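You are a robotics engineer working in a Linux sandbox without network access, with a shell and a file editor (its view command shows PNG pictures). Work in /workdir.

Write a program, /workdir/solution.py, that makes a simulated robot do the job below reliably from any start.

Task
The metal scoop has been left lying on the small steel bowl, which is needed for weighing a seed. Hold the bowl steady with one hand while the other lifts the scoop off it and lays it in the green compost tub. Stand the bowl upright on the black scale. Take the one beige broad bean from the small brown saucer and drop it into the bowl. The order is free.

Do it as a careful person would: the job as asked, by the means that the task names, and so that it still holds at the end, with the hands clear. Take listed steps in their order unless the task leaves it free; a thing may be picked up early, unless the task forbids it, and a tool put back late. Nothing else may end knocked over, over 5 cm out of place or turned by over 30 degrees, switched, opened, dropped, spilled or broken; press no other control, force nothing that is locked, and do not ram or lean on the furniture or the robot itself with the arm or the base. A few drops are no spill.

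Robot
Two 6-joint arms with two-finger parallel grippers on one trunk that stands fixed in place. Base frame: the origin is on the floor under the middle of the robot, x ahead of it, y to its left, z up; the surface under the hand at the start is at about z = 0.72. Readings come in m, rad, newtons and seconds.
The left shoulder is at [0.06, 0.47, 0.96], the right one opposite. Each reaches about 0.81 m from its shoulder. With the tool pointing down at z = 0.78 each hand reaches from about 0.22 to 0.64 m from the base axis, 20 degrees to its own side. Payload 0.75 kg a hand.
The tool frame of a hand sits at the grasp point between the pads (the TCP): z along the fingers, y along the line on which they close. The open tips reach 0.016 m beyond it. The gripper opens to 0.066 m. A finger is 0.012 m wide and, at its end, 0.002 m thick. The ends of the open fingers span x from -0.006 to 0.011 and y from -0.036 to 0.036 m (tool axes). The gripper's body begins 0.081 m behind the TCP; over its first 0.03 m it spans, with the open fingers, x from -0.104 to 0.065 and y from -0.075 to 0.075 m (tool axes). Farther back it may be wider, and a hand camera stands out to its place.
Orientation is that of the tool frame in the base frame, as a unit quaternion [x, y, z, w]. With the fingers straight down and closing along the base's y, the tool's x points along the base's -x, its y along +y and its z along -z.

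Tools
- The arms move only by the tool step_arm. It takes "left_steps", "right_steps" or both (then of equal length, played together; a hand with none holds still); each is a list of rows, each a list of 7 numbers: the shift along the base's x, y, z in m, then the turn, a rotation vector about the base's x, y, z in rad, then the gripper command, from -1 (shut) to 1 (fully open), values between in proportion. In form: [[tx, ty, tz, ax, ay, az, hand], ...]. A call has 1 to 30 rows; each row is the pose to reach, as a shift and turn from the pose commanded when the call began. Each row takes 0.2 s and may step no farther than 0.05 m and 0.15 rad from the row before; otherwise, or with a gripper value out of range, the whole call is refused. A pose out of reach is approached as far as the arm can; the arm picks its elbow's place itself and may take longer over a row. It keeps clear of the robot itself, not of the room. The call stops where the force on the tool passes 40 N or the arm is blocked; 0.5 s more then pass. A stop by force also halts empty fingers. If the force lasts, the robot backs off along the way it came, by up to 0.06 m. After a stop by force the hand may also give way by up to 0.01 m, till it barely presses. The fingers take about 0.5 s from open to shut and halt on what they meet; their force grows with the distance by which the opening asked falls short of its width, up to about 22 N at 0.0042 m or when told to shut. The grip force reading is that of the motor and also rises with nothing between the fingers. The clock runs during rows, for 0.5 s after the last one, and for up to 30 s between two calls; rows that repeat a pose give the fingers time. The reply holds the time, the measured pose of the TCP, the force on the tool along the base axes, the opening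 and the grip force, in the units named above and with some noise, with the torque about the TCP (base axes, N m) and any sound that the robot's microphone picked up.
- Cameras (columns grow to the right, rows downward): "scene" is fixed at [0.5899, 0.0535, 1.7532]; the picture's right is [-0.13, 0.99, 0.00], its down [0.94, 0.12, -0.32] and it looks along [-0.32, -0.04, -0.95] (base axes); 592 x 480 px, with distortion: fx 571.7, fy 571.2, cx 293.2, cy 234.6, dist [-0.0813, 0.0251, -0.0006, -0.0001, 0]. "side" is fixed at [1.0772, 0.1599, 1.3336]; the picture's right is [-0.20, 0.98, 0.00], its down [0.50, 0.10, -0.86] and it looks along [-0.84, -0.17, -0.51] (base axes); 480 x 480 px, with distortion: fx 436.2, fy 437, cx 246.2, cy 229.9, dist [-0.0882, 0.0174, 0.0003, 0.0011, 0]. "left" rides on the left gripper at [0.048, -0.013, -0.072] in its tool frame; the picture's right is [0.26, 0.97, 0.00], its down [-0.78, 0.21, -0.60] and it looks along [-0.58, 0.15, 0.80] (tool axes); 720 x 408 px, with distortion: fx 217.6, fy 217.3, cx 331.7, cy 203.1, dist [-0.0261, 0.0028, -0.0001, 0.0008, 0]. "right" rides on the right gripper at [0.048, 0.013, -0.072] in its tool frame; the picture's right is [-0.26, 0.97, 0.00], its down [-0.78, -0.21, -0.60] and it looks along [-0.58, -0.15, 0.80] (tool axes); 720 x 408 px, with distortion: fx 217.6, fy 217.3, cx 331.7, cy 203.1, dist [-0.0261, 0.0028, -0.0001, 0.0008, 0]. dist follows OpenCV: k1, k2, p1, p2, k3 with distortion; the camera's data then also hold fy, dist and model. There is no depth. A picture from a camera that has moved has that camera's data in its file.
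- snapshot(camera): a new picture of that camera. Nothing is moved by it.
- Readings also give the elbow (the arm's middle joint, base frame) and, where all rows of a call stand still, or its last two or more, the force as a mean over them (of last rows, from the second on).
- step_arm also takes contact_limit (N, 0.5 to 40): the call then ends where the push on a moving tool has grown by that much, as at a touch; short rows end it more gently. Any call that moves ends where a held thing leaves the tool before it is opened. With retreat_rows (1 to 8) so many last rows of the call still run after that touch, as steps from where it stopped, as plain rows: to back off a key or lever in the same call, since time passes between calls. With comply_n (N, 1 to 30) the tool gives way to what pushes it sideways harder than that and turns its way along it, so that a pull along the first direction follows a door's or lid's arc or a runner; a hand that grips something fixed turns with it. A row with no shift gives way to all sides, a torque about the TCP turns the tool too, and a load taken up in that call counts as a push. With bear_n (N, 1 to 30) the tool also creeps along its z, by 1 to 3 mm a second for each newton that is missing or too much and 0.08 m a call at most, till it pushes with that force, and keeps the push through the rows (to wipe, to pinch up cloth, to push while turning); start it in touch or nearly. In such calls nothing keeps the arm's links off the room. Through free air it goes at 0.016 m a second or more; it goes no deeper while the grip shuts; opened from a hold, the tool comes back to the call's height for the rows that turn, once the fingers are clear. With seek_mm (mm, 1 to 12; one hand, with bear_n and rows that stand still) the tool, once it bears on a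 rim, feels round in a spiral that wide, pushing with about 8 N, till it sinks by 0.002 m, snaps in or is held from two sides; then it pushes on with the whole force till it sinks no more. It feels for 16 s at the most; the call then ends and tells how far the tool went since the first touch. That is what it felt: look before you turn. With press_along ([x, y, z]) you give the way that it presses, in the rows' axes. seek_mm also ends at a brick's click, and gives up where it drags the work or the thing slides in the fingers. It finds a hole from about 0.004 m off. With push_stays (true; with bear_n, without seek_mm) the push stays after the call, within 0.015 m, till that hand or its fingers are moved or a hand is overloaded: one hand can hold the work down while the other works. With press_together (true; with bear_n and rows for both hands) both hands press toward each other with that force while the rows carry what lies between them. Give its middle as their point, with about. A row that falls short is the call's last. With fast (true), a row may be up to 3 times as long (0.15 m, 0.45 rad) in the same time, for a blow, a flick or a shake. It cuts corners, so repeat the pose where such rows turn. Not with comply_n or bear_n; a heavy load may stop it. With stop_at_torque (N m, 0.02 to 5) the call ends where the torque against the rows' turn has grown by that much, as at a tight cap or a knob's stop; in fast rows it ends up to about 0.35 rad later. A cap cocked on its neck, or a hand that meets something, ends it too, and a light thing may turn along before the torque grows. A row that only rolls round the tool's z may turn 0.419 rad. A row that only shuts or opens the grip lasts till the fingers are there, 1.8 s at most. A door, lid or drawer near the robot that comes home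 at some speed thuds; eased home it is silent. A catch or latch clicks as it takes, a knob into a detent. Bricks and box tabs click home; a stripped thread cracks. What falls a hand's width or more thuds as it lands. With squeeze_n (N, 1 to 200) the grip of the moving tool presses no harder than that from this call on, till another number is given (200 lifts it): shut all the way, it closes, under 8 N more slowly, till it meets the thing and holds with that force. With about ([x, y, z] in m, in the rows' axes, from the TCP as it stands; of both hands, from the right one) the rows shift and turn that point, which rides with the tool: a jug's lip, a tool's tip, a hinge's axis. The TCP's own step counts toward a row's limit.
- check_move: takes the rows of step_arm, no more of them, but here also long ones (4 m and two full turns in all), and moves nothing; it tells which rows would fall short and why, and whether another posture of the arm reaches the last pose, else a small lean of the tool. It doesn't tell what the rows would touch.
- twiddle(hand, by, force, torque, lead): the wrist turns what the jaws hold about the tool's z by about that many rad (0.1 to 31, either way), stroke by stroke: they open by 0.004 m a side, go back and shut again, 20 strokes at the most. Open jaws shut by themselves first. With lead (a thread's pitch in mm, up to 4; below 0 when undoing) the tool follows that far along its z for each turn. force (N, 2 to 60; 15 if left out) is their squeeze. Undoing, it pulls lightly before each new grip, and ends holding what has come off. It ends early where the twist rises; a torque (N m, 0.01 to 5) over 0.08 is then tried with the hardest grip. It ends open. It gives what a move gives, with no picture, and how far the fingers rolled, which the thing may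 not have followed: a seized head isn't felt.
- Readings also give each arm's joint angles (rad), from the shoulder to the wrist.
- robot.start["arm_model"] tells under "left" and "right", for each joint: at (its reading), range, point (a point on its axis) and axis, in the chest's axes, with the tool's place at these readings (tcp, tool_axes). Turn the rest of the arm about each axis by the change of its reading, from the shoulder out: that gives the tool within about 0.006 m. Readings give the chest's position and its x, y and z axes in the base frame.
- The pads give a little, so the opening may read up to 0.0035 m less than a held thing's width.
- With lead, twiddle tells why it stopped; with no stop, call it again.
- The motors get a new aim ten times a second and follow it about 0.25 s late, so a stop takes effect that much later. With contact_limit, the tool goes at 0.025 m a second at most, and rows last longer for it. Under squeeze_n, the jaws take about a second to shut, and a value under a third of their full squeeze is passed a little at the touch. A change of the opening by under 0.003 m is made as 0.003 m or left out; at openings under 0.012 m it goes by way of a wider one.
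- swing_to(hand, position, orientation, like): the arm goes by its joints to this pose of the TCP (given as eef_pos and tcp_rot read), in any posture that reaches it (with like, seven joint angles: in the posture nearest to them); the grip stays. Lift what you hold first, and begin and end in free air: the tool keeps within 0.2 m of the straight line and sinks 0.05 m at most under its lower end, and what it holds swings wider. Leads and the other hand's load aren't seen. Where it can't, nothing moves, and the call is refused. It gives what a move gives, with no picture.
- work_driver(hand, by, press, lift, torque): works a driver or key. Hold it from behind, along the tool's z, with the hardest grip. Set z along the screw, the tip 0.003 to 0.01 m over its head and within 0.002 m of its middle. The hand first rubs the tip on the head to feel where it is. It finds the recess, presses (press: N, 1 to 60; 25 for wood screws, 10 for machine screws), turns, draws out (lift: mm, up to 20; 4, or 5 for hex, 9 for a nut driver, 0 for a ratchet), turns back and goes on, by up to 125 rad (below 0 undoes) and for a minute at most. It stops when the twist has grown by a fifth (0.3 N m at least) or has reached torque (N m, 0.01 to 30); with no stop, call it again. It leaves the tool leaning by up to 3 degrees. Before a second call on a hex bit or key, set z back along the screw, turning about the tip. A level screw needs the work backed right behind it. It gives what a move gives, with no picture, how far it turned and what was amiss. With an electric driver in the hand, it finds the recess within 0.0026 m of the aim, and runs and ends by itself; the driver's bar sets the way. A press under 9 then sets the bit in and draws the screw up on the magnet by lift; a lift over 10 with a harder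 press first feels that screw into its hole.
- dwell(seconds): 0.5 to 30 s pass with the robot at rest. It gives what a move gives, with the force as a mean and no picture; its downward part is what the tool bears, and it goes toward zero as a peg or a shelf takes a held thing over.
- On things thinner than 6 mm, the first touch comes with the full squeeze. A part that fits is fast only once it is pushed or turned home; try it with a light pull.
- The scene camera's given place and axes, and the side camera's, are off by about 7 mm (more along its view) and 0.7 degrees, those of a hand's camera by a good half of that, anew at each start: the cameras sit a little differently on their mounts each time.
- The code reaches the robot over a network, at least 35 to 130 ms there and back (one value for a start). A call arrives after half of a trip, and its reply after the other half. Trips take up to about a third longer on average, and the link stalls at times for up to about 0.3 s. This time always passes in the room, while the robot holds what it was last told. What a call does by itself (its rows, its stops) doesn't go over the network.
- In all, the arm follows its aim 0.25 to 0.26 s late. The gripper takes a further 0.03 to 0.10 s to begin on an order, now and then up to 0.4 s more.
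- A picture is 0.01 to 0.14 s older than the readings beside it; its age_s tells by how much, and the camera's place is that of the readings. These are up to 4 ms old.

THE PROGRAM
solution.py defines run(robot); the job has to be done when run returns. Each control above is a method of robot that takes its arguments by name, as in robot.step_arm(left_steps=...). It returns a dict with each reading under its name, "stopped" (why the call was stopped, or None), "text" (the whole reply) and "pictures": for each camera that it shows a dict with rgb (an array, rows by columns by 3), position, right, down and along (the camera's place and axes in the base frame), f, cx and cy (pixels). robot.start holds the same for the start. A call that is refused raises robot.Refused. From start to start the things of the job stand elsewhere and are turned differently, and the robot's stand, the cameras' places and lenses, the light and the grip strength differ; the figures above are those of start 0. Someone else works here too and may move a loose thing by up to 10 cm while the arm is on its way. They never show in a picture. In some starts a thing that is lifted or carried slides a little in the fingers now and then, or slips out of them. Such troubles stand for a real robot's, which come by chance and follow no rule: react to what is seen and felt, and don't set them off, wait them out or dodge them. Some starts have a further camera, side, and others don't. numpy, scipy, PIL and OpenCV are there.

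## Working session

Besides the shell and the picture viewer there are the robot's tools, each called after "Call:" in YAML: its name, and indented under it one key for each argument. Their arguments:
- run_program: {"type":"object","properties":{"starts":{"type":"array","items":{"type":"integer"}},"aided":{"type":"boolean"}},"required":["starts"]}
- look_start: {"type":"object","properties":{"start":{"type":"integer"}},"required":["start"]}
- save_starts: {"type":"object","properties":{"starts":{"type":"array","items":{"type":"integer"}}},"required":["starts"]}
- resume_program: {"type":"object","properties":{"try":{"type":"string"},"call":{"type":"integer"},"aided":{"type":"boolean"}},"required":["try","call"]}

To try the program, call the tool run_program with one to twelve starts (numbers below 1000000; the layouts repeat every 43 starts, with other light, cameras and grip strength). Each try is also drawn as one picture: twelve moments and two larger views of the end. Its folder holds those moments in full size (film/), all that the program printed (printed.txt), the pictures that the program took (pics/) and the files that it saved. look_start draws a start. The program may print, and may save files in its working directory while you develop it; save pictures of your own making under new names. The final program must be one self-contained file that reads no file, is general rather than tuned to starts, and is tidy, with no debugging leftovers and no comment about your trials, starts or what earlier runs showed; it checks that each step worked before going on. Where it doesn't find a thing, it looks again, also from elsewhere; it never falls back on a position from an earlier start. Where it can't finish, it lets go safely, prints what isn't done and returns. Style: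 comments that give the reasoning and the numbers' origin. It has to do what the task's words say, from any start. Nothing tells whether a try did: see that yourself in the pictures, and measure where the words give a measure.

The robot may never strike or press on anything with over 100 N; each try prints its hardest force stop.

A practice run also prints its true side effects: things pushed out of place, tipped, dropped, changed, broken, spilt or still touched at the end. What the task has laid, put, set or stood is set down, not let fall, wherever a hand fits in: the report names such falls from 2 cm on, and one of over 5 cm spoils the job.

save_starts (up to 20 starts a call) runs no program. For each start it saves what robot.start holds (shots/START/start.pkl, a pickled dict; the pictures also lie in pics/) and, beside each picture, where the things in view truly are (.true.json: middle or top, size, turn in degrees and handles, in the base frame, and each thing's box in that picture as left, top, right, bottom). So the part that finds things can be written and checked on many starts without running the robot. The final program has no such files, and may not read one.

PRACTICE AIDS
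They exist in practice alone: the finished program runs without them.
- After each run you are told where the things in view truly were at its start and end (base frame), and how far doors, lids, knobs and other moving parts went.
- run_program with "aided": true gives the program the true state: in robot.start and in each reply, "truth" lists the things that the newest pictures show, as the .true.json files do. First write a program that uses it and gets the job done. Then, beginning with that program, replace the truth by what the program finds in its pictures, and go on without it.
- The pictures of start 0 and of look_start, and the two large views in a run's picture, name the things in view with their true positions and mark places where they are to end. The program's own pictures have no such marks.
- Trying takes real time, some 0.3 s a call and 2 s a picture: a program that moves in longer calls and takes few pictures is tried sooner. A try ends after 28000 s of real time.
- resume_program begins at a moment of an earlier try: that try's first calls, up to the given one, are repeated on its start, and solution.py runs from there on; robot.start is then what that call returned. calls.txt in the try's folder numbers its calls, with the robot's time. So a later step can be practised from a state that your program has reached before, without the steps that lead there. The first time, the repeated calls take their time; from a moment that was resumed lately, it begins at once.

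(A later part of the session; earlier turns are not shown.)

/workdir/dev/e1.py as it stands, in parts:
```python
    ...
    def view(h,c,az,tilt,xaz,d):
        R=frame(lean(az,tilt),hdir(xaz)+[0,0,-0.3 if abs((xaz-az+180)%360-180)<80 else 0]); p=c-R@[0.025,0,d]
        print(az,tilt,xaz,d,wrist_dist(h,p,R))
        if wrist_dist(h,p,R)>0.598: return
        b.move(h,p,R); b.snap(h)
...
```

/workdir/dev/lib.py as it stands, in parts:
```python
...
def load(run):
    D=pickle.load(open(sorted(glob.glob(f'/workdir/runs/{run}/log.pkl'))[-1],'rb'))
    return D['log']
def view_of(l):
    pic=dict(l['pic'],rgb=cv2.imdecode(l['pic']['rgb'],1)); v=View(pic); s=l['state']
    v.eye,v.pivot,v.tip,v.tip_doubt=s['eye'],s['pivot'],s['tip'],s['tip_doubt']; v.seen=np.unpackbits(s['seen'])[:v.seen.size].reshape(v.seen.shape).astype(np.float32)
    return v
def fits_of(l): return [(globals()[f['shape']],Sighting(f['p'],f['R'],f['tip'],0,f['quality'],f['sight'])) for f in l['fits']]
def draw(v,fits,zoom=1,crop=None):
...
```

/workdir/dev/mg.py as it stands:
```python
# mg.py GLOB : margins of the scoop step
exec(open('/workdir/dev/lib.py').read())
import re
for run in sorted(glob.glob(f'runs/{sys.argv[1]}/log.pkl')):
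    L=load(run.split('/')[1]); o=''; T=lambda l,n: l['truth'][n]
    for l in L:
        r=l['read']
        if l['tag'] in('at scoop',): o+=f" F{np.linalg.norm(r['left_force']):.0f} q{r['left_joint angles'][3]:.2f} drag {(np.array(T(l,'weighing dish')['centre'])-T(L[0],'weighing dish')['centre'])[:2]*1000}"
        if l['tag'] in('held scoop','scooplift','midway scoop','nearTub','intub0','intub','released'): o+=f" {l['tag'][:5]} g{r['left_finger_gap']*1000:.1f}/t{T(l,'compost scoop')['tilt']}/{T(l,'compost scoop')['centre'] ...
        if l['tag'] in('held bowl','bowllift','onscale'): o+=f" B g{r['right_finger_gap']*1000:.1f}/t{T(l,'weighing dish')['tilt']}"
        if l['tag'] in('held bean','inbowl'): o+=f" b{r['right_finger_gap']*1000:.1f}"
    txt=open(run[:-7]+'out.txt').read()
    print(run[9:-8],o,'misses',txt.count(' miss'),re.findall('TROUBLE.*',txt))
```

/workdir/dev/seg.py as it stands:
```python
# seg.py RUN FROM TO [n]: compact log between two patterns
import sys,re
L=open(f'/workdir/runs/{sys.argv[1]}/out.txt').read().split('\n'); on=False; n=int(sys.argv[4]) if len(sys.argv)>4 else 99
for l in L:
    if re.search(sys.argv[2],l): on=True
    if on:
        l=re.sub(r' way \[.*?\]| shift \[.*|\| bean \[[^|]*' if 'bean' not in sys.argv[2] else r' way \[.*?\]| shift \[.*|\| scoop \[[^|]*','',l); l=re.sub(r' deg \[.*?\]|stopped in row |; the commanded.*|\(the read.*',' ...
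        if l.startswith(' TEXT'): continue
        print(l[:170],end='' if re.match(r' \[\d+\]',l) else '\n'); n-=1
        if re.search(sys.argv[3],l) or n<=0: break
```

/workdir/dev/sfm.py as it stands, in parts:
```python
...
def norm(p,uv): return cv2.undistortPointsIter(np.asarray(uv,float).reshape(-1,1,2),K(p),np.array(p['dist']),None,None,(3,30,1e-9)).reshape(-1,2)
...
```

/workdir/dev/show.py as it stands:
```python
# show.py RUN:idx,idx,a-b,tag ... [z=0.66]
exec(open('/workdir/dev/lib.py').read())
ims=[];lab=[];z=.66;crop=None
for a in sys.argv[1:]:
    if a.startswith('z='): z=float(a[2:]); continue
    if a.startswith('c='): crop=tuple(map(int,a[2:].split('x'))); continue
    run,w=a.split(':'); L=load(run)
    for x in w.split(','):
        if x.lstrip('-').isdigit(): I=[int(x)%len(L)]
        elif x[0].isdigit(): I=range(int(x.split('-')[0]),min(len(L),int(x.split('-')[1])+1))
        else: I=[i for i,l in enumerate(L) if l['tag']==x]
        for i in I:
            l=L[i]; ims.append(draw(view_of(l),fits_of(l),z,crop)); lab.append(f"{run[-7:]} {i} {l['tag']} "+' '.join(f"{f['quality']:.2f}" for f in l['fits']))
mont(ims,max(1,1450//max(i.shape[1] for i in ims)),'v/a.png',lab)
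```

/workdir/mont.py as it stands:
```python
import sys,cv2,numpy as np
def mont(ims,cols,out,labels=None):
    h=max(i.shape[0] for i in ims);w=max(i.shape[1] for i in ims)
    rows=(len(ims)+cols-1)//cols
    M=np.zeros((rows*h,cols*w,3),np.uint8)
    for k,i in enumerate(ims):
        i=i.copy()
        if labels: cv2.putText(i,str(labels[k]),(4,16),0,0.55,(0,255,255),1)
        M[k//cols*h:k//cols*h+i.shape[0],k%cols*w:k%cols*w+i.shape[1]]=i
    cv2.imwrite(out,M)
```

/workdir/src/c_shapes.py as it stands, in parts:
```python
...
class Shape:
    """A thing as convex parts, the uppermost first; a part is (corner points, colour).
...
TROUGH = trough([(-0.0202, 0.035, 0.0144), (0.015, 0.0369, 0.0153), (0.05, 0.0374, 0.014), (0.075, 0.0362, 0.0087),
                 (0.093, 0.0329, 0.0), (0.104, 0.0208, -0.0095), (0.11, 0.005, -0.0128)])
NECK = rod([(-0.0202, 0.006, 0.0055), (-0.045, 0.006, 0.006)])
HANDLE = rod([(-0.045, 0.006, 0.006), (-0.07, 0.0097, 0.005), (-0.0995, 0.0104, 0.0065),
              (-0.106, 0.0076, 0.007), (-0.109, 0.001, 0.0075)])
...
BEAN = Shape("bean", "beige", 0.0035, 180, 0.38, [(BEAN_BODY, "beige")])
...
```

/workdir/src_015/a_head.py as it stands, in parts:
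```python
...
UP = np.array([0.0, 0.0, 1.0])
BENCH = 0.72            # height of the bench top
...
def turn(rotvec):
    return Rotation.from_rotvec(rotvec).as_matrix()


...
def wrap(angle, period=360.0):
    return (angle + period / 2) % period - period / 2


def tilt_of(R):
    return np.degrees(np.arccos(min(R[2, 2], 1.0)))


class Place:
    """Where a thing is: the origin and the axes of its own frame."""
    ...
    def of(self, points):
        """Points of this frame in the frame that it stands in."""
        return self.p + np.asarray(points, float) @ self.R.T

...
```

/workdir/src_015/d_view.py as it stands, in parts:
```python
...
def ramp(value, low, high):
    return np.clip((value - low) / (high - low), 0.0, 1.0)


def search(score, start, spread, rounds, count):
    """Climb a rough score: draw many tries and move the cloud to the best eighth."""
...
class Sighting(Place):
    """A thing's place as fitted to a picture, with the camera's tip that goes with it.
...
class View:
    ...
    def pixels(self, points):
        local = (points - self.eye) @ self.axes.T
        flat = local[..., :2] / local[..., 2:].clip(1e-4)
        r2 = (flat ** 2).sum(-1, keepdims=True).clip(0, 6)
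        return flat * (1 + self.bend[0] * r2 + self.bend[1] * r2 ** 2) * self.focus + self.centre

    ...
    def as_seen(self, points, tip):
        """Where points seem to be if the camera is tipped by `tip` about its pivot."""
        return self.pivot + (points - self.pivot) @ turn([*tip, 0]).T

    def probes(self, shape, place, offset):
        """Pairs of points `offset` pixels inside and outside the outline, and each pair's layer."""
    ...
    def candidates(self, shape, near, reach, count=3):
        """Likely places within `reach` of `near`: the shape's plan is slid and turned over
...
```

```bash
cd /workdir
python dev/mg.py '016*' | sed 's/ scoop g[^ ]*//;s/ scoop g[^ ]*//;s/ B g[^ ]*//g' | cut -c1-330; python dev/seg.py 016_start20 'nearTub' zzz 60 | grep -v '^ [lr] t=' | cut -c1-170 | head -24; python dev/show.py z=0.66 016_start20:1,2,intub,trouble | head -1
```

```text
start18  F16 q1.40 drag [-3.  0.] held  g2.2/t11/78 scoop g2.2/t11/170 midwa g2.2/t11/182 nearT g2.2/t20/184 intub g2.2/t21/98 intub g2.5/t8/55 relea g24.5/t9/63 b14.8 b14.4 misses 6 []
start19  F20 q1.25 drag [-2.  1.] held  g2.5/t20/79 scoop g2.5/t20/170 midwa g2.4/t21/173 nearT g2.4/t30/174 intub g2.4/t30/87 intub g2.9/t22/53 relea g23.8/t9/62 b14.4 b14.3 misses 7 []
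start20  F16 q1.50 drag [-2.  1.] held  g2.8/t12/78 scoop g2.4/t18/168 midwa g2.4/t17/184 nearT g2.4/t29/186 intub g2.0/t29/102 intub g4.0/t27/94 relea g24.0/t25/99 F12 q2.52 drag [0. 2.] held  g10.6/t21/89 misses 4 ['TROUBLE the scoop does not lie in the tub', 'TROUBLE the left hand does not reach [0.3 0.3 0.9]', 'TROUBLE the l
start22  F27 q0.98 drag [-3.  1.] held  g3.4/t12/78 scoop g2.4/t18/166 midwa g2.4/t18/168 nearT g2.4/t29/176 intub g2.4/t30/90 intub g2.8/t21/54 relea g23.8/t9/62 b14.4 b14.4 misses 8 ['TROUBLE a fingertip has met the scoop']
start23  F24 q1.04 drag [-18.  21.] held  g2.8/t8/78 scoop g1.4/t15/164 midwa g1.4/t14/164 nearT g1.4/t22/173 intub g1.4/t23/89 intub g1.4/t9/55 relea g23.5/t8/62 b14.3 b14.3 misses 6 []
start24  F15 q0.91 drag [-3.  2.] held  g2.5/t17/78 scoop g2.2/t19/169 midwa g2.2/t19/171 nearT g2.2/t27/177 intub g2.2/t27/91 intub g2.5/t24/58 relea g24.5/t5/62 b14.6 b14.6 misses 6 []
start26  F21 q1.16 drag [-3.  1.] held  g3.1/t15/78 scoop g2.4/t20/168 midwa g2.4/t20/169 nearT g2.4/t31/177 intub g2.4/t31/91 intub g2.8/t24/54 relea g23.8/t11/61 b14.4 b14.4 misses 6 []
start27  F19 q1.42 drag [-2.  0.] held  g3.5/t11/78 scoop g2.6/t17/165 midwa g2.6/t17/190 nearT g2.6/t28/187 intub g2.6/t28/101 intub g2.9/t20/54 relea g24.0/t8/62 b13.8 b13.4 misses 6 []
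start28  F27 q1.02 drag [-3.  1.] held  g3.1/t13/78 scoop g2.2/t18/166 midwa g2.2/t18/166 nearT g2.2/t24/168 nearT g2.2/t24/166 intub g2.2/t25/81 intub g2.4/t21/57 relea g24.4/t7/63 b14.6 b14.4 misses 7 []
start30  F22 q1.25 drag [-1.  1.] held  g3.2/t16/79 scoop g2.6/t20/169 midwa g2.6/t20/181 nearT g2.6/t28/183 intub g2.6/t29/94 intub g5.8/t9/50 relea g23.8/t17/58 b14.8 b14.2 misses 6 []
 [26] nearTub left gap 2.4 | dish [354 0 744] y-90 t2 | scoop [260 305 886] y-158 t29 | thought [263 308.7 881 ] y35 pitch 19
 [27] look scene TUB [244.6 312.8 724 ] yaw 171 tip [0 0] q 0.37 s 0.78 off [-19.4 6.8 5 ] trueyaw -10.0
 [28] look side TUB [327.1 292.4 723.9] yaw 170 tip [0 0] q 0.54 s 0.20 off [63.1 -13.6 4.9] trueyaw -10.0
 [29] intub0 left gap 2.0 | dish [354 0 744] y-90 t2 | scoop [248 301 802] y-155 t29 | thought [260.8 308.8 794.1] y36 pitch 19
 feel 2:0.6/9N 4:1.5/10N 6:1.9/11N 8:1.9/10N 10:1.5/12N 12:2.6/12N 14:3.0/15N 16:3.9/15N 18:4.8/18N 20:5.7/21N 22:6.6/21N
 [30] intub left gap 4.0 | dish [355 0 744] y-90 t2 | scoop [251 302 794] y-154 t27 | thought [261.8 305.2 778.3] y36 pitch 19
 [31] released left gap 24.0 | dish [354 1 744] y-90 t2 | scoop [251 299 799] y-154 t25 
 [32] look left TUB [259.1 319.3 722.1] yaw -10 tip [-1.1 -1.4] q 0.56 s 0.81 off [-5.9 15.3 3.1] trueyaw -11.0
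 [33] look scene TUB [247.3 312.7 722 ] yaw -10 tip [-0 -0] q 0.45 s 1.00 off [-17.7 8.7 3 ] trueyaw -11.0
 [34] look side TUB [303.5 324.1 722.3] yaw 79 tip [0 0] q 0.54 s 0.37 off [38.5 20.1 3.3] trueyaw -11.0
 LIGHT_SCOOP [266.6 317.1 766.4] yaw 30 tip [-1.1 -1.4] q 0.50 s 1.00 off [14.6 19.1 33.4] trueyaw -154.0
TROUBLE the scoop does not lie in the tub
 [35] look scene dish [354 1 744] y-90 t2 | scoop [252 298 799] y-154 t25 | scale [325 -250 729] y-90 t0 | tub [265 304 767] y-11 t2 | saucer [230 -100 730] y-90 t0 
 [36] look left TUB [260.2 318.4 720.9] yaw -11 tip [-1 -1.4] q 0.51 s 0.83 off [-5.8 14.4 1.9] trueyaw -12.0
 [37] look scene TUB [248.3 312.9 720.1] yaw 169 tip [0 -0] q 0.46 s 1.00 off [-17.7 9.9 1.1] trueyaw -12.0
 [38] look left TUB [269.1 316.2 720.9] yaw 170 tip [-0.5 0.1] q 0.48 s 0.88 off [3.1 13.2 1.9] trueyaw -12.0
 [39] look side TUB [317.8 289.1 718.6] yaw -11 tip [0 -0] q 0.50 s 0.44 off [51.8 -13.9 -0.4] trueyaw -12.0
 [40] look left TUB [264.7 313.8 722.8] yaw -11 tip [-0.6 -0.9] q 0.72 s 0.70 off [-1.3 10.8 3.8] trueyaw -12.0
 [41] look scene TUB [247.8 310.7 722.9] yaw -11 tip [0 0] q 0.46 s 1.00 off [-18.2 7.7 3.9] trueyaw -12.0
 [42] look side TUB [304.8 322.9 722.9] yaw 78 tip [0 0] q 0.56 s 0.38 off [38.8 19.9 3.9] trueyaw -12.0
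 LIGHT_SCOOP [266.8 304.3 760.4] yaw 15 tip [-0.6 -0.9] q 0.48 s 0.94 off [14.8 7.3 27.4] trueyaw -155.0
 [43] look right STACK [360.2 9.6 721.1] yaw 76 tip [-0.7 -1.3] q 0.34 s 0.91 off [5.2 8.6 1.1] trueyaw -91.0
 [44] look left SCOOP [272.1 302.8 763.6] yaw 19 tip [0.8 0.8] q 0.56 s 1.00 off [20.1 5.8 31.6] trueyaw -155.0
```

View /workdir/v/a.png

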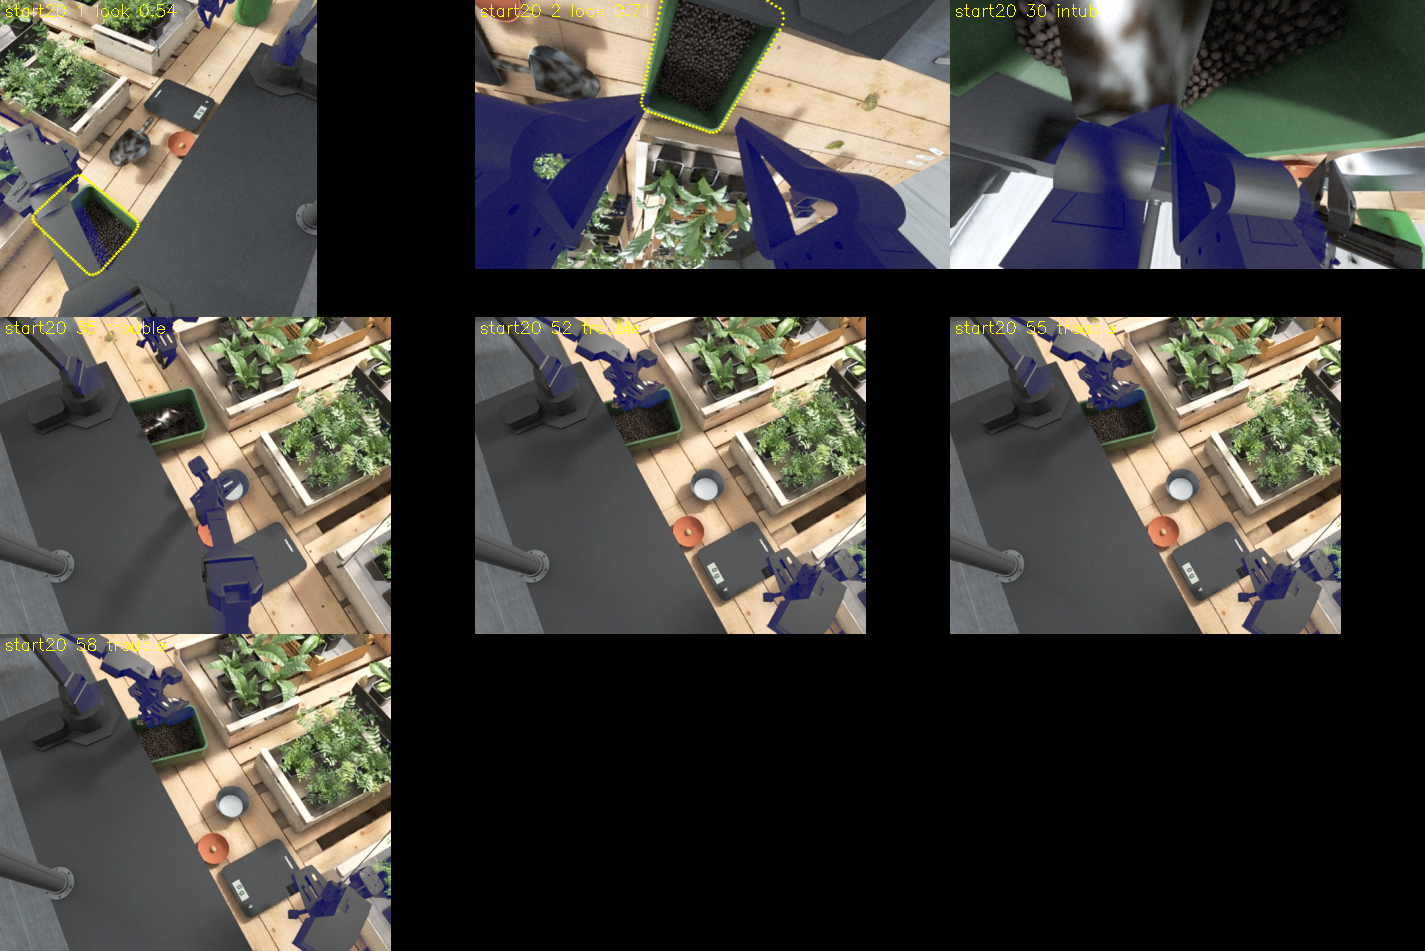

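```bash
cd /workdir
python - <<'E'
exec(open('/workdir/dev/lib.py').read())
out=[]
for run in ('013_start5','013_start6','013_start13','013_start14','014_start7','014_start8','014_start9','016_start20'):
    L=load(run); seen=set(); lost=False
    for i,l in enumerate(L):
        lost|=l['tag']=='trouble'
        if lost and l['cam'] in('left','right') and l['tag']=='look' and l['read'][l['cam']+'_finger_gap']>.02:
            t=l['truth']['compost scoop']; p=np.array(l['pose'][0]); key=(l['cam'],*np.round(p/.03),*np.round(np.array(t['centre'])/.03))
            if key in seen or np.linalg.norm((p-t['centre'])[:2])>.17: continue
            seen.add(key); out.append((run,i)); print(run[4:],i,l['cam'][0],np.round(p*100).astype(int).tolist(),np.round(np.array(t['centre'])*100).astype(int).tolist(),int(t['yaw']),t['tilt'],end=' | ')
pickle.dump(out,open('v/loose.pkl','wb')); print(len(out))
E
```

```text
start7 23 l [33, 26, 102] [44, 18, 81] -83 88 | start7 27 l [33, 15, 102] [44, 18, 81] -83 88 | start7 28 l [37, 4, 92] [44, 18, 81] -83 88 | start7 29 l [38, 4, 85] [44, 18, 81] -83 87 | start7 30 l [38, 5, 81] [44, 18, 81] -83 87 | start7 38 l [34, 18, 91] [44, 18, 81] -84 85 | start7 44 l [29, 13, 102] [44, 18, 81] -84 85 | start7 45 l [37, 12, 95] [44, 18, 81] -84 85 | start7 46 l [38, 12, 88] [44, 18, 81] -84 85 | start7 47 l [38, 12, 85] [44, 18, 81] -84 84 | start8 24 r [35, -5, 101] [42, -5, 78] -96 26 | start9 23 l [30, 25, 102] [38, 20, 79] -91 22 | start9 27 l [33, 19, 102] [38, 20, 79] -91 22 | start9 28 l [38, 32, 87] [38, 20, 79] -91 22 | start9 29 l [40, 31, 80] [39, 20, 79] -92 22 | start9 30 l [39, 32, 77] [39, 21, 79] -93 22 | start9 36 l [35, 27, 102] [39, 21, 79] -93 23 | start9 37 l [40, 16, 92] [39, 21, 79] -93 23 | start9 38 l [39, 15, 87] [39, 21, 79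] -93 23 | start9 39 l [39, 15, 84] [39, 21, 79] -93 23 | start20 36 l [21, 32, 102] [25, 30, 80] -155 25 | start20 38 l [20, 32, 102] [25, 30, 80] -155 25 | start20 40 l [27, 29, 102] [25, 30, 80] -155 25 | start20 45 l [23, 29, 93] [25, 30, 80] -155 25 | start20 46 l [23, 29, 87] [25, 30, 80] -155 25 | start20 47 l [24, 30, 83] [25, 30, 80] -155 25 | 26
```

```bash
cd /workdir && cat > dev/ls1.py <<'E'
exec(open('/workdir/dev/lib.py').read())
from multiprocessing import Pool
STEEL=Shape("scoop","steel",0.006,360,0.5,[(p,"steel") for p in (TROUGH,HANDLE,NECK)])
def steel(v):
    c=v.colours; light=c['light']/1.5
    return np.maximum(c['grey']*ramp(light,-1.75,-1.25),ramp(v.rgb.min(2),205,235))
def fit_freely(view, shape, start, doubt, offsets):
    state = np.zeros(6)
    def places(tries): return start.p + tries[:, :3], turn(tries[:, 3:]) @ start.R
    def agreement(tries):
        p, R = places(tries)
        return view.agreement(layers, view.as_seen(p[:, None] + points @ R.transpose(0, 2, 1), view.tip), channels)
    def score(tries):
        fit, sight = agreement(tries)
        return (fit * sight + 0.3 * (1 - sight)).mean(1) - 0.015 * ((tries / doubt) ** 2).sum(1)
    for offset in offsets:
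        layers = view.layers(shape.colours, 0.5 * offset)
        p, R = places(state[None])
        points, channels = view.probes(shape, Place(view.as_seen(p[0], view.tip), turn([*view.tip, 0]) @ R[0]), offset)
        slack = 1.3 * offset * np.linalg.norm(start.p - view.eye) / view.focus[0]
        state = search(score, state, np.minimum(np.array([1, 1, 2, *[2 / shape.radius] * 2, 1 / shape.radius]) * slack, doubt), 7, 160)
    p, R = places(state[None]); fit, sight = agreement(state[None])
    return Sighting(p[0], R[0], view.tip, score(state[None])[0], (fit * sight).sum() / (sight.sum() + 1), sight.mean())
def one(a):
    run,i=a; l=load(run)[i]; v=view_of(l); v.colours['steel']=steel(v); t=l['truth']['compost scoop']; t0=time.time()
    near=np.array([*t['centre'][:2],.77])+[.03,-.04,0]; starts=[]
    for plan in v.candidates(STEEL,near,.2,6):
        for height,pitch,roll in ((0.02,-6,0),(0.037,0,90),(0.037,0,-90),(0.07,-25,0),(0.07,25,0),(0.09,15,90),(0.09,15,-90),(0.1,0,0)):
            body=plan.of([.03,0,0]); p=v.eye+(body-v.eye)*(BENCH+height-v.eye[2])/(body-v.eye)[2]
            R=plan.R@turn([0,np.radians(pitch),0])@turn([np.radians(roll),0,0]); starts.append(Place(p-R[:,0]*.03,R))
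    D=np.array([.04,.04,.025,.4,.4,.4])
    fits=sorted((fit_freely(v,STEEL,s,D,(6.,3.)) for s in starts),key=lambda f:-f.score)
    fits=sorted((fit_freely(v,STEEL,s,D,(3.,1.5)) for s in fits[:8]),key=lambda f:-f.score); f=fits[0]
    mid=f.p
    print(run,i,f"q {f.quality:.2f} s {f.sight:.2f} off",(mid-t['centre'])*1000,'yaw',round(wrap(f.yaw-t['yaw']-180)),'tilt',round(tilt_of(f.R)),t['tilt'],[round(g.quality,2) for g in fits[1:5]],round(time.time()-t0))
    a=draw(v,[(STEEL,f)],1.2,(360,220)); v.rgb=np.dstack([v.colours['steel']*255]*3); return np.vstack([a,draw(v,[(STEEL,f)],1.2,(360,220))])
if __name__=='__main__':
    C=[('014_start7',23),('014_start7',27),('014_start7',44),('014_start8',24),('014_start9',23),('014_start9',27),('014_start9',36),('016_start20',40)]
    mont(Pool(4).map(one,C),4,'v/a.png',[f'{a[4:]} {b}' for a,b in C])
E
OMP_NUM_THREADS=1 python dev/ls1.py
```

```text
014_start7 23 q 0.63 s 1.00 off [ -71.4 -144.7    9.2] yaw 15 tilt 42 88 [np.float32(0.63), np.float32(0.62), np.float32(0.58), np.float32(0.59)] 5
014_start9 23 q 0.73 s 0.79 off [8.6 3.1 1.1] yaw 5 tilt 20 22 [np.float32(0.73), np.float32(0.72), np.float32(0.59), np.float32(0.59)] 6
014_start7 27 q 0.65 s 0.75 off [ -47.6 -164.6   11.2] yaw 41 tilt 45 88 [np.float32(0.53), np.float32(0.5), np.float32(0.6), np.float32(0.5)] 6
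014_start9 27 q 0.68 s 0.95 off [ 1.3  0.  -8. ] yaw 4 tilt 24 22 [np.float32(0.67), np.float32(0.67), np.float32(0.66), np.float32(0.49)] 6
014_start7 44 q 0.52 s 1.00 off [116.1  24.1   1.7] yaw -84 tilt 65 85 [np.float32(0.53), np.float32(0.51), np.float32(0.5), np.float32(0.47)] 6
014_start9 36 q 0.74 s 1.00 off [  7.   -2.9 -12.2] yaw 6 tilt 18 23 [np.float32(0.73), np.float32(0.73), np.float32(0.73), np.float32(0.73)] 6
014_start8 24 q 0.54 s 0.90 off [ 10.7 -10.9 -28.3] yaw -2 tilt 13 26 [np.float32(0.54), np.float32(0.53), np.float32(0.53), np.float32(0.45)] 6
016_start20 40 q 0.48 s 1.00 off [  82.3 -224.2    9.3] yaw -102 tilt 23 25 [np.float32(0.49), np.float32(0.46), np.float32(0.45), np.float32(0.5)] 5
```

View /workdir/v/a.png

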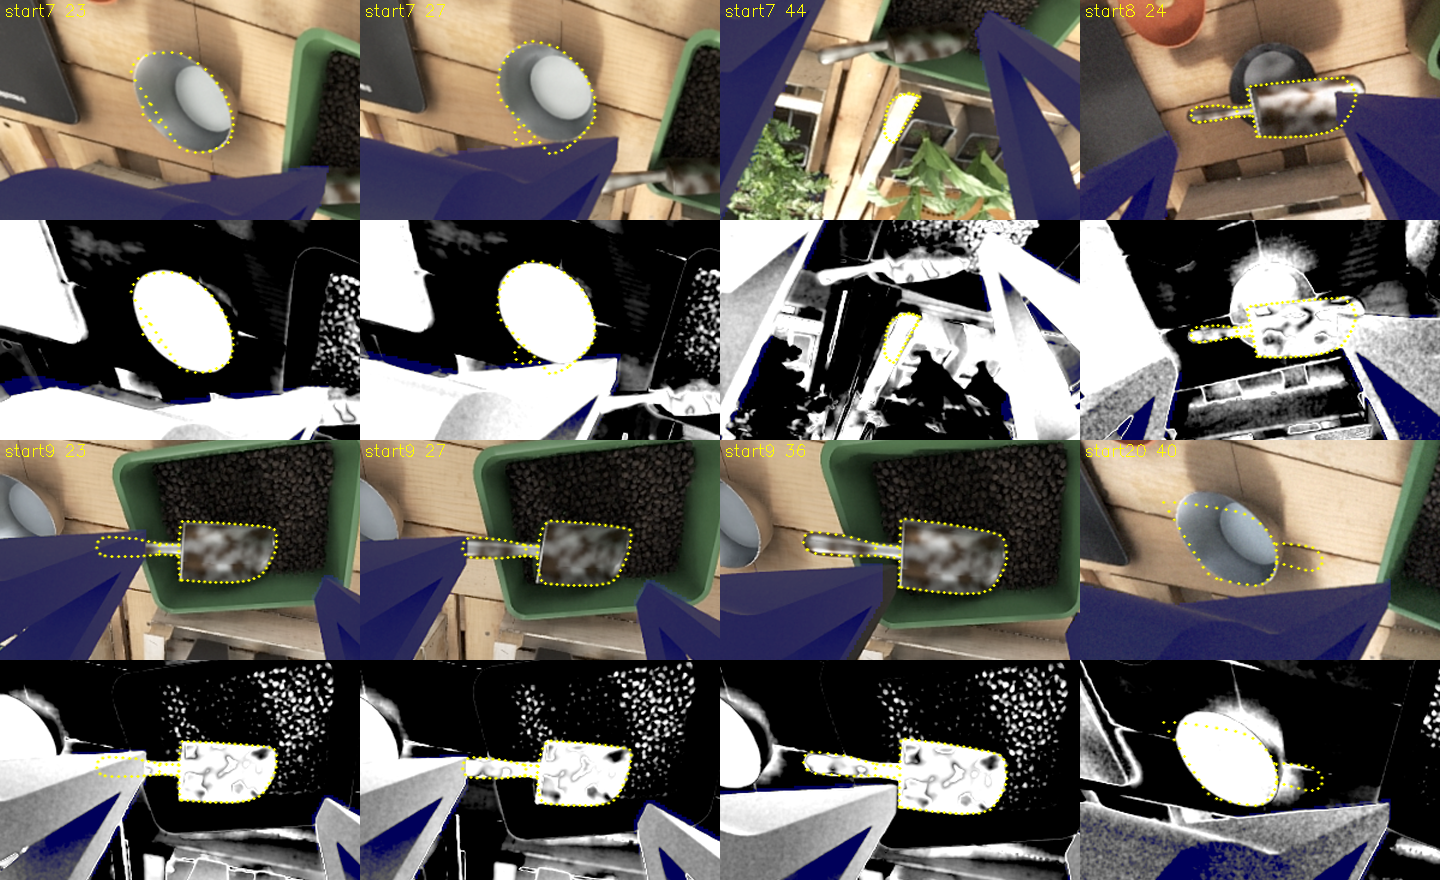

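```bash
cd /workdir && cat > /tmp/h.py <<'E'
exec(open('/workdir/dev/lib.py').read())
np.set_printoptions(precision=2)
ims=[]
for run in sorted(glob.glob('runs/01[56]*/log.pkl'))[::2]:
    L=load(run.split('/')[1]); E=[l for l in L if l['cam']=='right' and any(f['shape']=='BEAN' for f in l['fits'])]
    if not E: continue
    o=run[9:-8]
    for l in E[:2]:
        v=view_of(l); f=[s for sh,s in fits_of(l) if sh is BEAN][0]
        rgb=cv2.GaussianBlur(v.rgb,(0,0),1.5); r,g,b=np.log(rgb+15).transpose(2,0,1); blue,green=b-r,g-r
        wood=(rgb[...,0]>90)&(rgb[...,0]<245)&(blue<-.2)&(green<-.03)&(green>.6*blue)
        u=np.round(v.pixels(v.as_seen(f.p+UP*.005,f.tip))).astype(int); F=np.dstack([blue,green-.45*blue,g]); m=np.median(F[wood],0)
        o+=f" {F[u[1],u[0]]-m} sd {(np.percentile(F[wood],84,0)-np.percentile(F[wood],16,0))/2}"
    print(o)
    l=E[0]; v=view_of(l); f=[s for sh,s in fits_of(l) if sh is BEAN][0]; u=np.round(v.pixels(v.as_seen(f.p,f.tip))).astype(int)
    ims.append(cv2.resize(v.rgb[max(0,u[1]-70):,max(0,u[0]-100):][:130,:200,::-1].astype(np.uint8),None,fx=1.4,fy=1.4))
mont(ims,5,'v/a.png',['']*len(ims))
E
python /tmp/h.py
```

```text
start11 [-0.16  0.09  0.26] sd [0.1  0.02 0.29] [-0.17  0.09  0.16] sd [0.09 0.02 0.28]
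start15 [-0.15  0.09  0.25] sd [0.11 0.02 0.27] [-0.15  0.09  0.2 ] sd [0.1  0.02 0.28]
start17 [-0.16  0.1   0.26] sd [0.12 0.02 0.23] [-0.17  0.09  0.2 ] sd [0.09 0.03 0.3 ]
start6 [-0.17  0.1   0.2 ] sd [0.11 0.03 0.27] [-0.14  0.1   0.2 ] sd [0.11 0.03 0.28]
start18 [0.17 0.13 0.57] sd [0.08 0.02 0.24] [0.08 0.14 0.57] sd [0.08 0.03 0.26]
start23 [-0.18  0.09  0.19] sd [0.12 0.01 0.24] [-0.18  0.09  0.16] sd [0.08 0.02 0.27]
start26 [-0.17  0.09  0.32] sd [0.1  0.01 0.35] [-0.18  0.09  0.3 ] sd [0.1  0.02 0.36]
start28 [-0.07  0.11  0.44] sd [0.12 0.02 0.37] [-0.05  0.11  0.42] sd [0.17 0.03 0.35]
```

View /workdir/v/a.png

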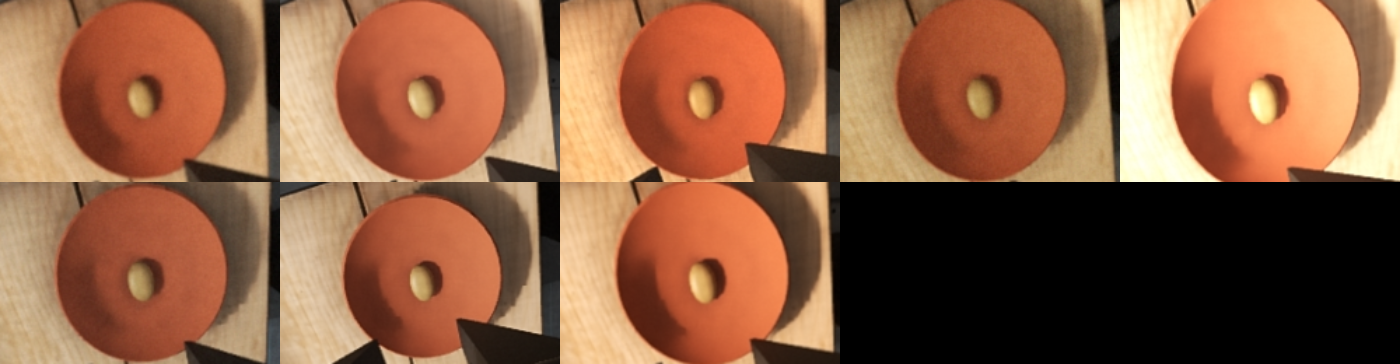

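```bash
cd /workdir && ls && wc -l src/*.py && cat build.sh && cat src/a_head.py src/b_arm.py
```

```text
build.sh
dev
lst.py
mont.py
pics
runs
shots
solution.py
src
src_015
src_old
start0
v
  108 src/a_head.py
  194 src/b_arm.py
  101 src/c_shapes.py
  254 src/d_view.py
  182 src/e_hand.py
  504 src/f_job.py
   74 src/z_debug.py
    1 src/z_faults.py
    1 src/z_tubs.py
 1419 total
cd /workdir && cat src/a_head.py src/b_arm.py src/c_shapes.py src/d_view.py src/e_hand.py src/f_job.py src/z_debug.py src/z_tubs.py src/z_faults.py > solution.py && python -c "import ast;ast.parse(open('solution.py').read())" && wc solution.py
"""Clear the scoop off the bowl, stand the bowl on the scale and put the bean into it.

The right hand pinches the bowl's rim and keeps it while the left hand pinches the
scoop's side wall, lifts the scoop off and lays it in the tub. The right hand then
carries the bowl to the scale and fetches the bean.

Lengths are in metres and angles in degrees unless a name says otherwise.
"""
import cv2
import numpy as np
from scipy.spatial.transform import Rotation

UP = np.array([0.0, 0.0, 1.0])
BENCH = 0.72            # height of the bench top
FREE_X = 0.18, 0.58     # its free strip, from the robot's deck to the plant crates


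class Trouble(Exception):
    """A step that did not work; the text says what was seen or felt."""


# ---------------------------------------------------------------- geometry

def unit(v):
    v = np.asarray(v, float)
    return v / np.linalg.norm(v, axis=-1, keepdims=True)


def turn(rotvec):
    return Rotation.from_rotvec(rotvec).as_matrix()


def rotvec(matrix):
    return Rotation.from_matrix(matrix).as_rotvec()


def about_z(angle):
    return turn(UP * np.radians(angle))


def heading(azimuth):
    """The level unit vector at this angle from the base's x."""
    return about_z(azimuth)[:, 0]


def azimuth_of(v):
    return np.degrees(np.arctan2(v[1], v[0]))


def wrap(angle, period=360.0):
    return (angle + period / 2) % period - period / 2


def tilt_of(R):
    return np.degrees(np.arccos(min(R[2, 2], 1.0)))


class Place:
    """Where a thing is: the origin and the axes of its own frame."""

    def __init__(self, p, R):
        self.p, self.R = np.asarray(p, float), R

    @property
    def yaw(self):
        return azimuth_of(self.R[:, 0])

    def of(self, points):
        """Points of this frame in the frame that it stands in."""
        return self.p + np.asarray(points, float) @ self.R.T

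    def __matmul__(self, inner):
        return Place(self.of(inner.p), self.R @ inner.R)

    def inverse(self):
        return Place(-self.p @ self.R, self.R.T)

    def moved(self, shift):
        return Place(self.p + shift, self.R)

    def back(self, distance):
        """A hand's pose, drawn back along its fingers."""
        return self.moved(-distance * self.R[:, 2])


def tool_frame(fingers, camera_side):
    """Tool axes with z along `fingers` and x, the camera's side, nearest to `camera_side`."""
    z = unit(fingers)
    x = unit(camera_side - z * (z @ camera_side))
    return np.column_stack([x, np.cross(z, x), z])


def leaning(azimuth, lean, camera_azimuth):
    """A hand that points down, its wrist tipped by `lean` toward `azimuth`."""
    back = UP * np.cos(np.radians(lean)) + heading(azimuth) * np.sin(np.radians(lean))
    return tool_frame(-back, heading(camera_azimuth))


def astride(outward, slope, lean):
    """A hand astride a wall that flares toward `outward` by `slope`.

    The wrist is tipped along the wall by `lean`, toward the camera's side.
    """
    along = np.cross(UP, outward)
    slope, lean = np.radians([slope, lean])
    wall = UP * np.cos(slope) + outward * np.sin(slope)
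    return tool_frame(-(wall * np.cos(lean) + along * np.sin(lean)), along)



# ---------------------------------------------------------------- moving an arm

OPEN = 0.066                            # widest opening of the fingers
TIPS = np.array([0.0034, 0.0, 0.016])   # the middle of the fingertips, in the tool's axes
JOINTS = [0, 1, 3, 4, 5, 6]             # the third of the seven listed joints is fixed


class Arm:
    """One arm, moved along straight lines with its joints' friction made up for.

    A moving joint trails its command: at the shoulder by 1 to 2 cm at the fingertips. The
    lag has four parts: a constant, the sag under the arm's weight, the friction, and the
    friction that this weight adds. Each joint is commanded ahead of its path by that lag,
    and the four parts are learnt from every move (a Kalman filter for each joint).
    """

    # The parts (rad, and rad per metre of lever) from waist to wrist, as to-and-fro
    # moves measure them, and how far they may be off.
    LAG = np.array([[0, 0, 0.002, 0], [0, 0, 0.005, 0.035], [0, 0, 0.001, 0.03],
                    [0, 0, 0.001, 0.03], [0, 0, 0.002, 0.03], [0, 0, 0.002, 0]], float)
    LAG_DOUBT = np.array([0.02, 0.03, 0.002, 0.008])

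    def __init__(self, robot, side):
        self.robot, self.side = robot, side
        start = robot.start
        model = start["arm_model"][side]
        chest, axes = np.array(start["chest position"]), np.array(start["chest axes"])
        self.rest = np.array(model["at"])[JOINTS]
        self.limits = np.array(model["range"])[JOINTS]
        self.points = chest + np.array(model["point"])[JOINTS] @ axes
        self.axes = unit(np.array(model["axis"])[JOINTS] @ axes)
        self.rest_p = chest + np.array(model["tcp"]) @ axes
        self.rest_R = Rotation.from_matrix((np.array(model["tool_axes"]) @ axes).T).as_matrix()
        self.shoulder = self.points[1]
        self.sense(start)
        self.aim = self.pose                # the pose last commanded
        self.opening = OPEN
        self.way = np.zeros(6)              # the way that each joint last turned
        self.lag = self.LAG.copy()
        self.doubt = np.array([np.diag(self.LAG_DOUBT ** 2)] * 6)

    def sense(self, reply):
        def reading(name):
            return np.array(reply[f"{self.side}_{name}"], float)
        self.pose = Place(reading("eef_pos"), Rotation.from_quat(reading("tcp_rot")).as_matrix())
        self.gap, self.elbow = float(reading("finger_gap")), reading("elbow")
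        # The joint readings are coarser than the tool's, so they only seed the angles.
        seed = reading("joint angles")[JOINTS]
        self.q = self.inverse(self.pose, seed, margin=-1.0)
        if self.q is None:
            self.q = seed

    def forward(self, q):
        """The tool's pose and the Jacobian at these joint angles."""
        R, shift = np.eye(3), np.zeros(3)
        axes, points = [], []
        for axis, point, step in zip(self.axes, self.points, turn(self.axes * (q - self.rest)[:, None])):
            axes.append(R @ axis)
            points.append(R @ point + shift)
            shift = shift + R @ (point - step @ point)
            R = R @ step
        p = R @ self.rest_p + shift
        return Place(p, R @ self.rest_R), np.hstack([np.cross(axes, p - np.array(points)), axes]).T

    def inverse(self, pose, seed, margin=0.06):
        """The joint angles near `seed` for a pose, or None if it is out of their range."""
        q = np.array(seed)
        for _ in range(40):
            at, jacobian = self.forward(q)
            miss = np.r_[pose.p - at.p, rotvec(pose.R @ at.R.T)]
            if np.abs(miss).max() < 2e-5:
                inside = (q > self.limits[:, 0] + margin) & (q < self.limits[:, 1] - margin)
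                return q if inside.all() else None
            step = jacobian.T @ np.linalg.solve(jacobian @ jacobian.T + 1e-6 * np.eye(6), miss)
            q += step / max(1.0, np.abs(step).max() / 0.3)
        return None

    def line(self, pose, speed=0.15, q=None):
        """Joint angles, row by row, along the straight line to a pose; None if it has a gap.

        The line starts and ends slowly, since a joint that arrives fast coasts on.
        """
        q = self.q if q is None else q
        start = self.forward(q)[0]
        shift, swing = pose.p - start.p, rotvec(pose.R @ start.R.T)
        seconds = 1.5 * max(np.linalg.norm(shift) / speed, np.linalg.norm(swing) / 0.5)
        path = []
        for share in (1 - np.cos(np.linspace(0, np.pi, int(seconds / 0.2) + 3)[1:])) / 2:
            before, q = q, self.inverse(Place(start.p + shift * share, turn(swing * share) @ start.R), q)
            if q is None or np.abs(q - before).max() > 0.6:
                return None
            path.append(q)
        return path

    def lag_terms(self, q):
        """What the lag's four parts are multiplied by. The weight acts 12 cm behind the TCP."""
        pose, jacobian = self.forward(q)
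        lever = jacobian[2] - np.cross(jacobian[3:].T, 0.12 * pose.R[:, 2])[:, 2]
        return np.column_stack([np.ones(6), lever, self.way, self.way * np.abs(lever)])

    def command_for(self, q):
        return self.forward(q + (self.lag_terms(q) * self.lag).sum(1))[0]

    def play(self, path, learn=True):
        """Follow a path of joint angles."""
        poses, start, peak = [self.aim], self.q, self.q
        for q in path:
            # A joint changes its way only for more than 1 mrad: half a millimetre at most.
            turns = (np.abs(q - peak) > 0.001) & ((q - peak) * self.way <= 0)
            self.way = np.where(turns, np.sign(q - peak), self.way)
            peak = np.where((q - peak) * self.way > 0, q, peak)
            last, pose = poses[-1], self.command_for(q)
            shift, swing = pose.p - last.p, rotvec(pose.R @ last.R.T)
            # A row may step by 0.05 m and 0.15 rad, and a call has 30 rows.
            rows = int(max(np.linalg.norm(shift) / 0.048, np.linalg.norm(swing) / 0.145)) + 1
            poses += [Place(last.p + shift * k / rows, turn(swing * k / rows) @ last.R) for k in range(1, rows + 1)]
        poses = poses[1:] + [poses[-1]]
        for first in range(0, len(poses), 30):
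            self.send(poses[first:first + 30])
        # The constant drifts by about 8 mrad for each radian that the arm travels.
        self.doubt[:, 0, 0] += (0.008 * np.linalg.norm(self.q - start)) ** 2 + 0.0005 ** 2
        if learn:
            terms = self.lag_terms(path[-1])
            LEARN(self, path[-1], terms)
            spread = np.einsum("jab,jb->ja", self.doubt, terms)
            gain = spread / ((spread * terms).sum(1, keepdims=True) + 0.001 ** 2)
            self.lag += gain * (path[-1] - self.q)[:, None]
            self.doubt -= gain[:, :, None] * spread[:, None, :]

    def rows(self, poses):
        hand = 2 * self.opening / OPEN - 1
        steps = [[*(pose.p - self.aim.p).tolist(), *rotvec(pose.R @ self.aim.R.T).tolist(), float(hand)] for pose in poses]
        return {f"{self.side}_steps": steps}

    def send(self, poses, **options):
        reply = self.robot.step_arm(**self.rows(poses), **options)
        self.sense(reply)
        self.aim = poses[-1]
        TEXT(self, reply)
        # Friction and sag leave the tool 3 cm off its command at most. Beyond that, or after
        # a stop, the robot has given up the command and holds the pose that it got to.
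        if reply["stopped"] or np.linalg.norm(self.aim.p - self.pose.p) > 0.06:
            self.aim = self.pose
            self.doubt[:, 0, 0] += 0.02 ** 2
            raise Trouble(f"the {self.side} arm was stopped: {reply['stopped'] or 'it fell short'}")

    def clear_at(self, poses):
        """Whether the arm gets through these poses without meeting the robot itself."""
        return "fall short" not in self.robot.check_move(**self.rows(poses))["text"]

    def go(self, pose, speed=0.15, learn=True):
        """Go straight to a pose."""
        path = self.line(pose, speed)
        if path is None:
            raise Trouble(f"the {self.side} hand does not reach {np.round(pose.p, 2)}")
        self.play(path, learn)
        MOVE(self, pose)

    def feel(self, pose, way, distance, step, give):
        """Go on from a pose in short steps. Returns whether something held the hand back.

        The arm is soft, about 2 N a millimetre, and its force reading is mostly friction.
        So a touch shows best as the tool falling behind: by `give` within two steps, or by
        twice that in all. In free air it loses 2 mm in two steps at the most.
        """
        lags = [max((pose.p - self.pose.p) @ way, 0.0)] * 2
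        for depth in np.linspace(0, distance, int(distance / step + 0.5) + 1)[1:]:
            q = self.inverse(pose.moved(way * depth), self.q)
            if q is None:
                raise Trouble(f"the {self.side} hand is at the end of its reach")
            self.play([q], learn=False)
            lags.append((pose.p - self.pose.p) @ way + depth)
            LOWER(self, depth, lags[-1])
            pressed = lags[-1] - max(lags[-3], 0.0)
            if pressed > give or lags[-1] - max(min(lags), 0.0) > 2 * give:
                self.send([self.aim.moved(-way * max(pressed - 0.001, 0.0))] * 2)
                return True
        return False

    def lower(self, pose, distance):
        """Go down from a pose until something bears the hand."""
        if not self.feel(pose, -UP, distance, 0.002, 0.0028):
            raise Trouble(f"the {self.side} hand meets nothing on its way down")

    def rest_a_while(self):
        """Hold still, for fresh readings."""
        self.send([self.aim])

    def grip(self, opening, squeeze=200):
        """Set the fingers and give them time; 200 N stands for no limit on the squeeze."""
        self.opening = opening
        self.send([self.aim] * 6, squeeze_n=squeeze)
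```

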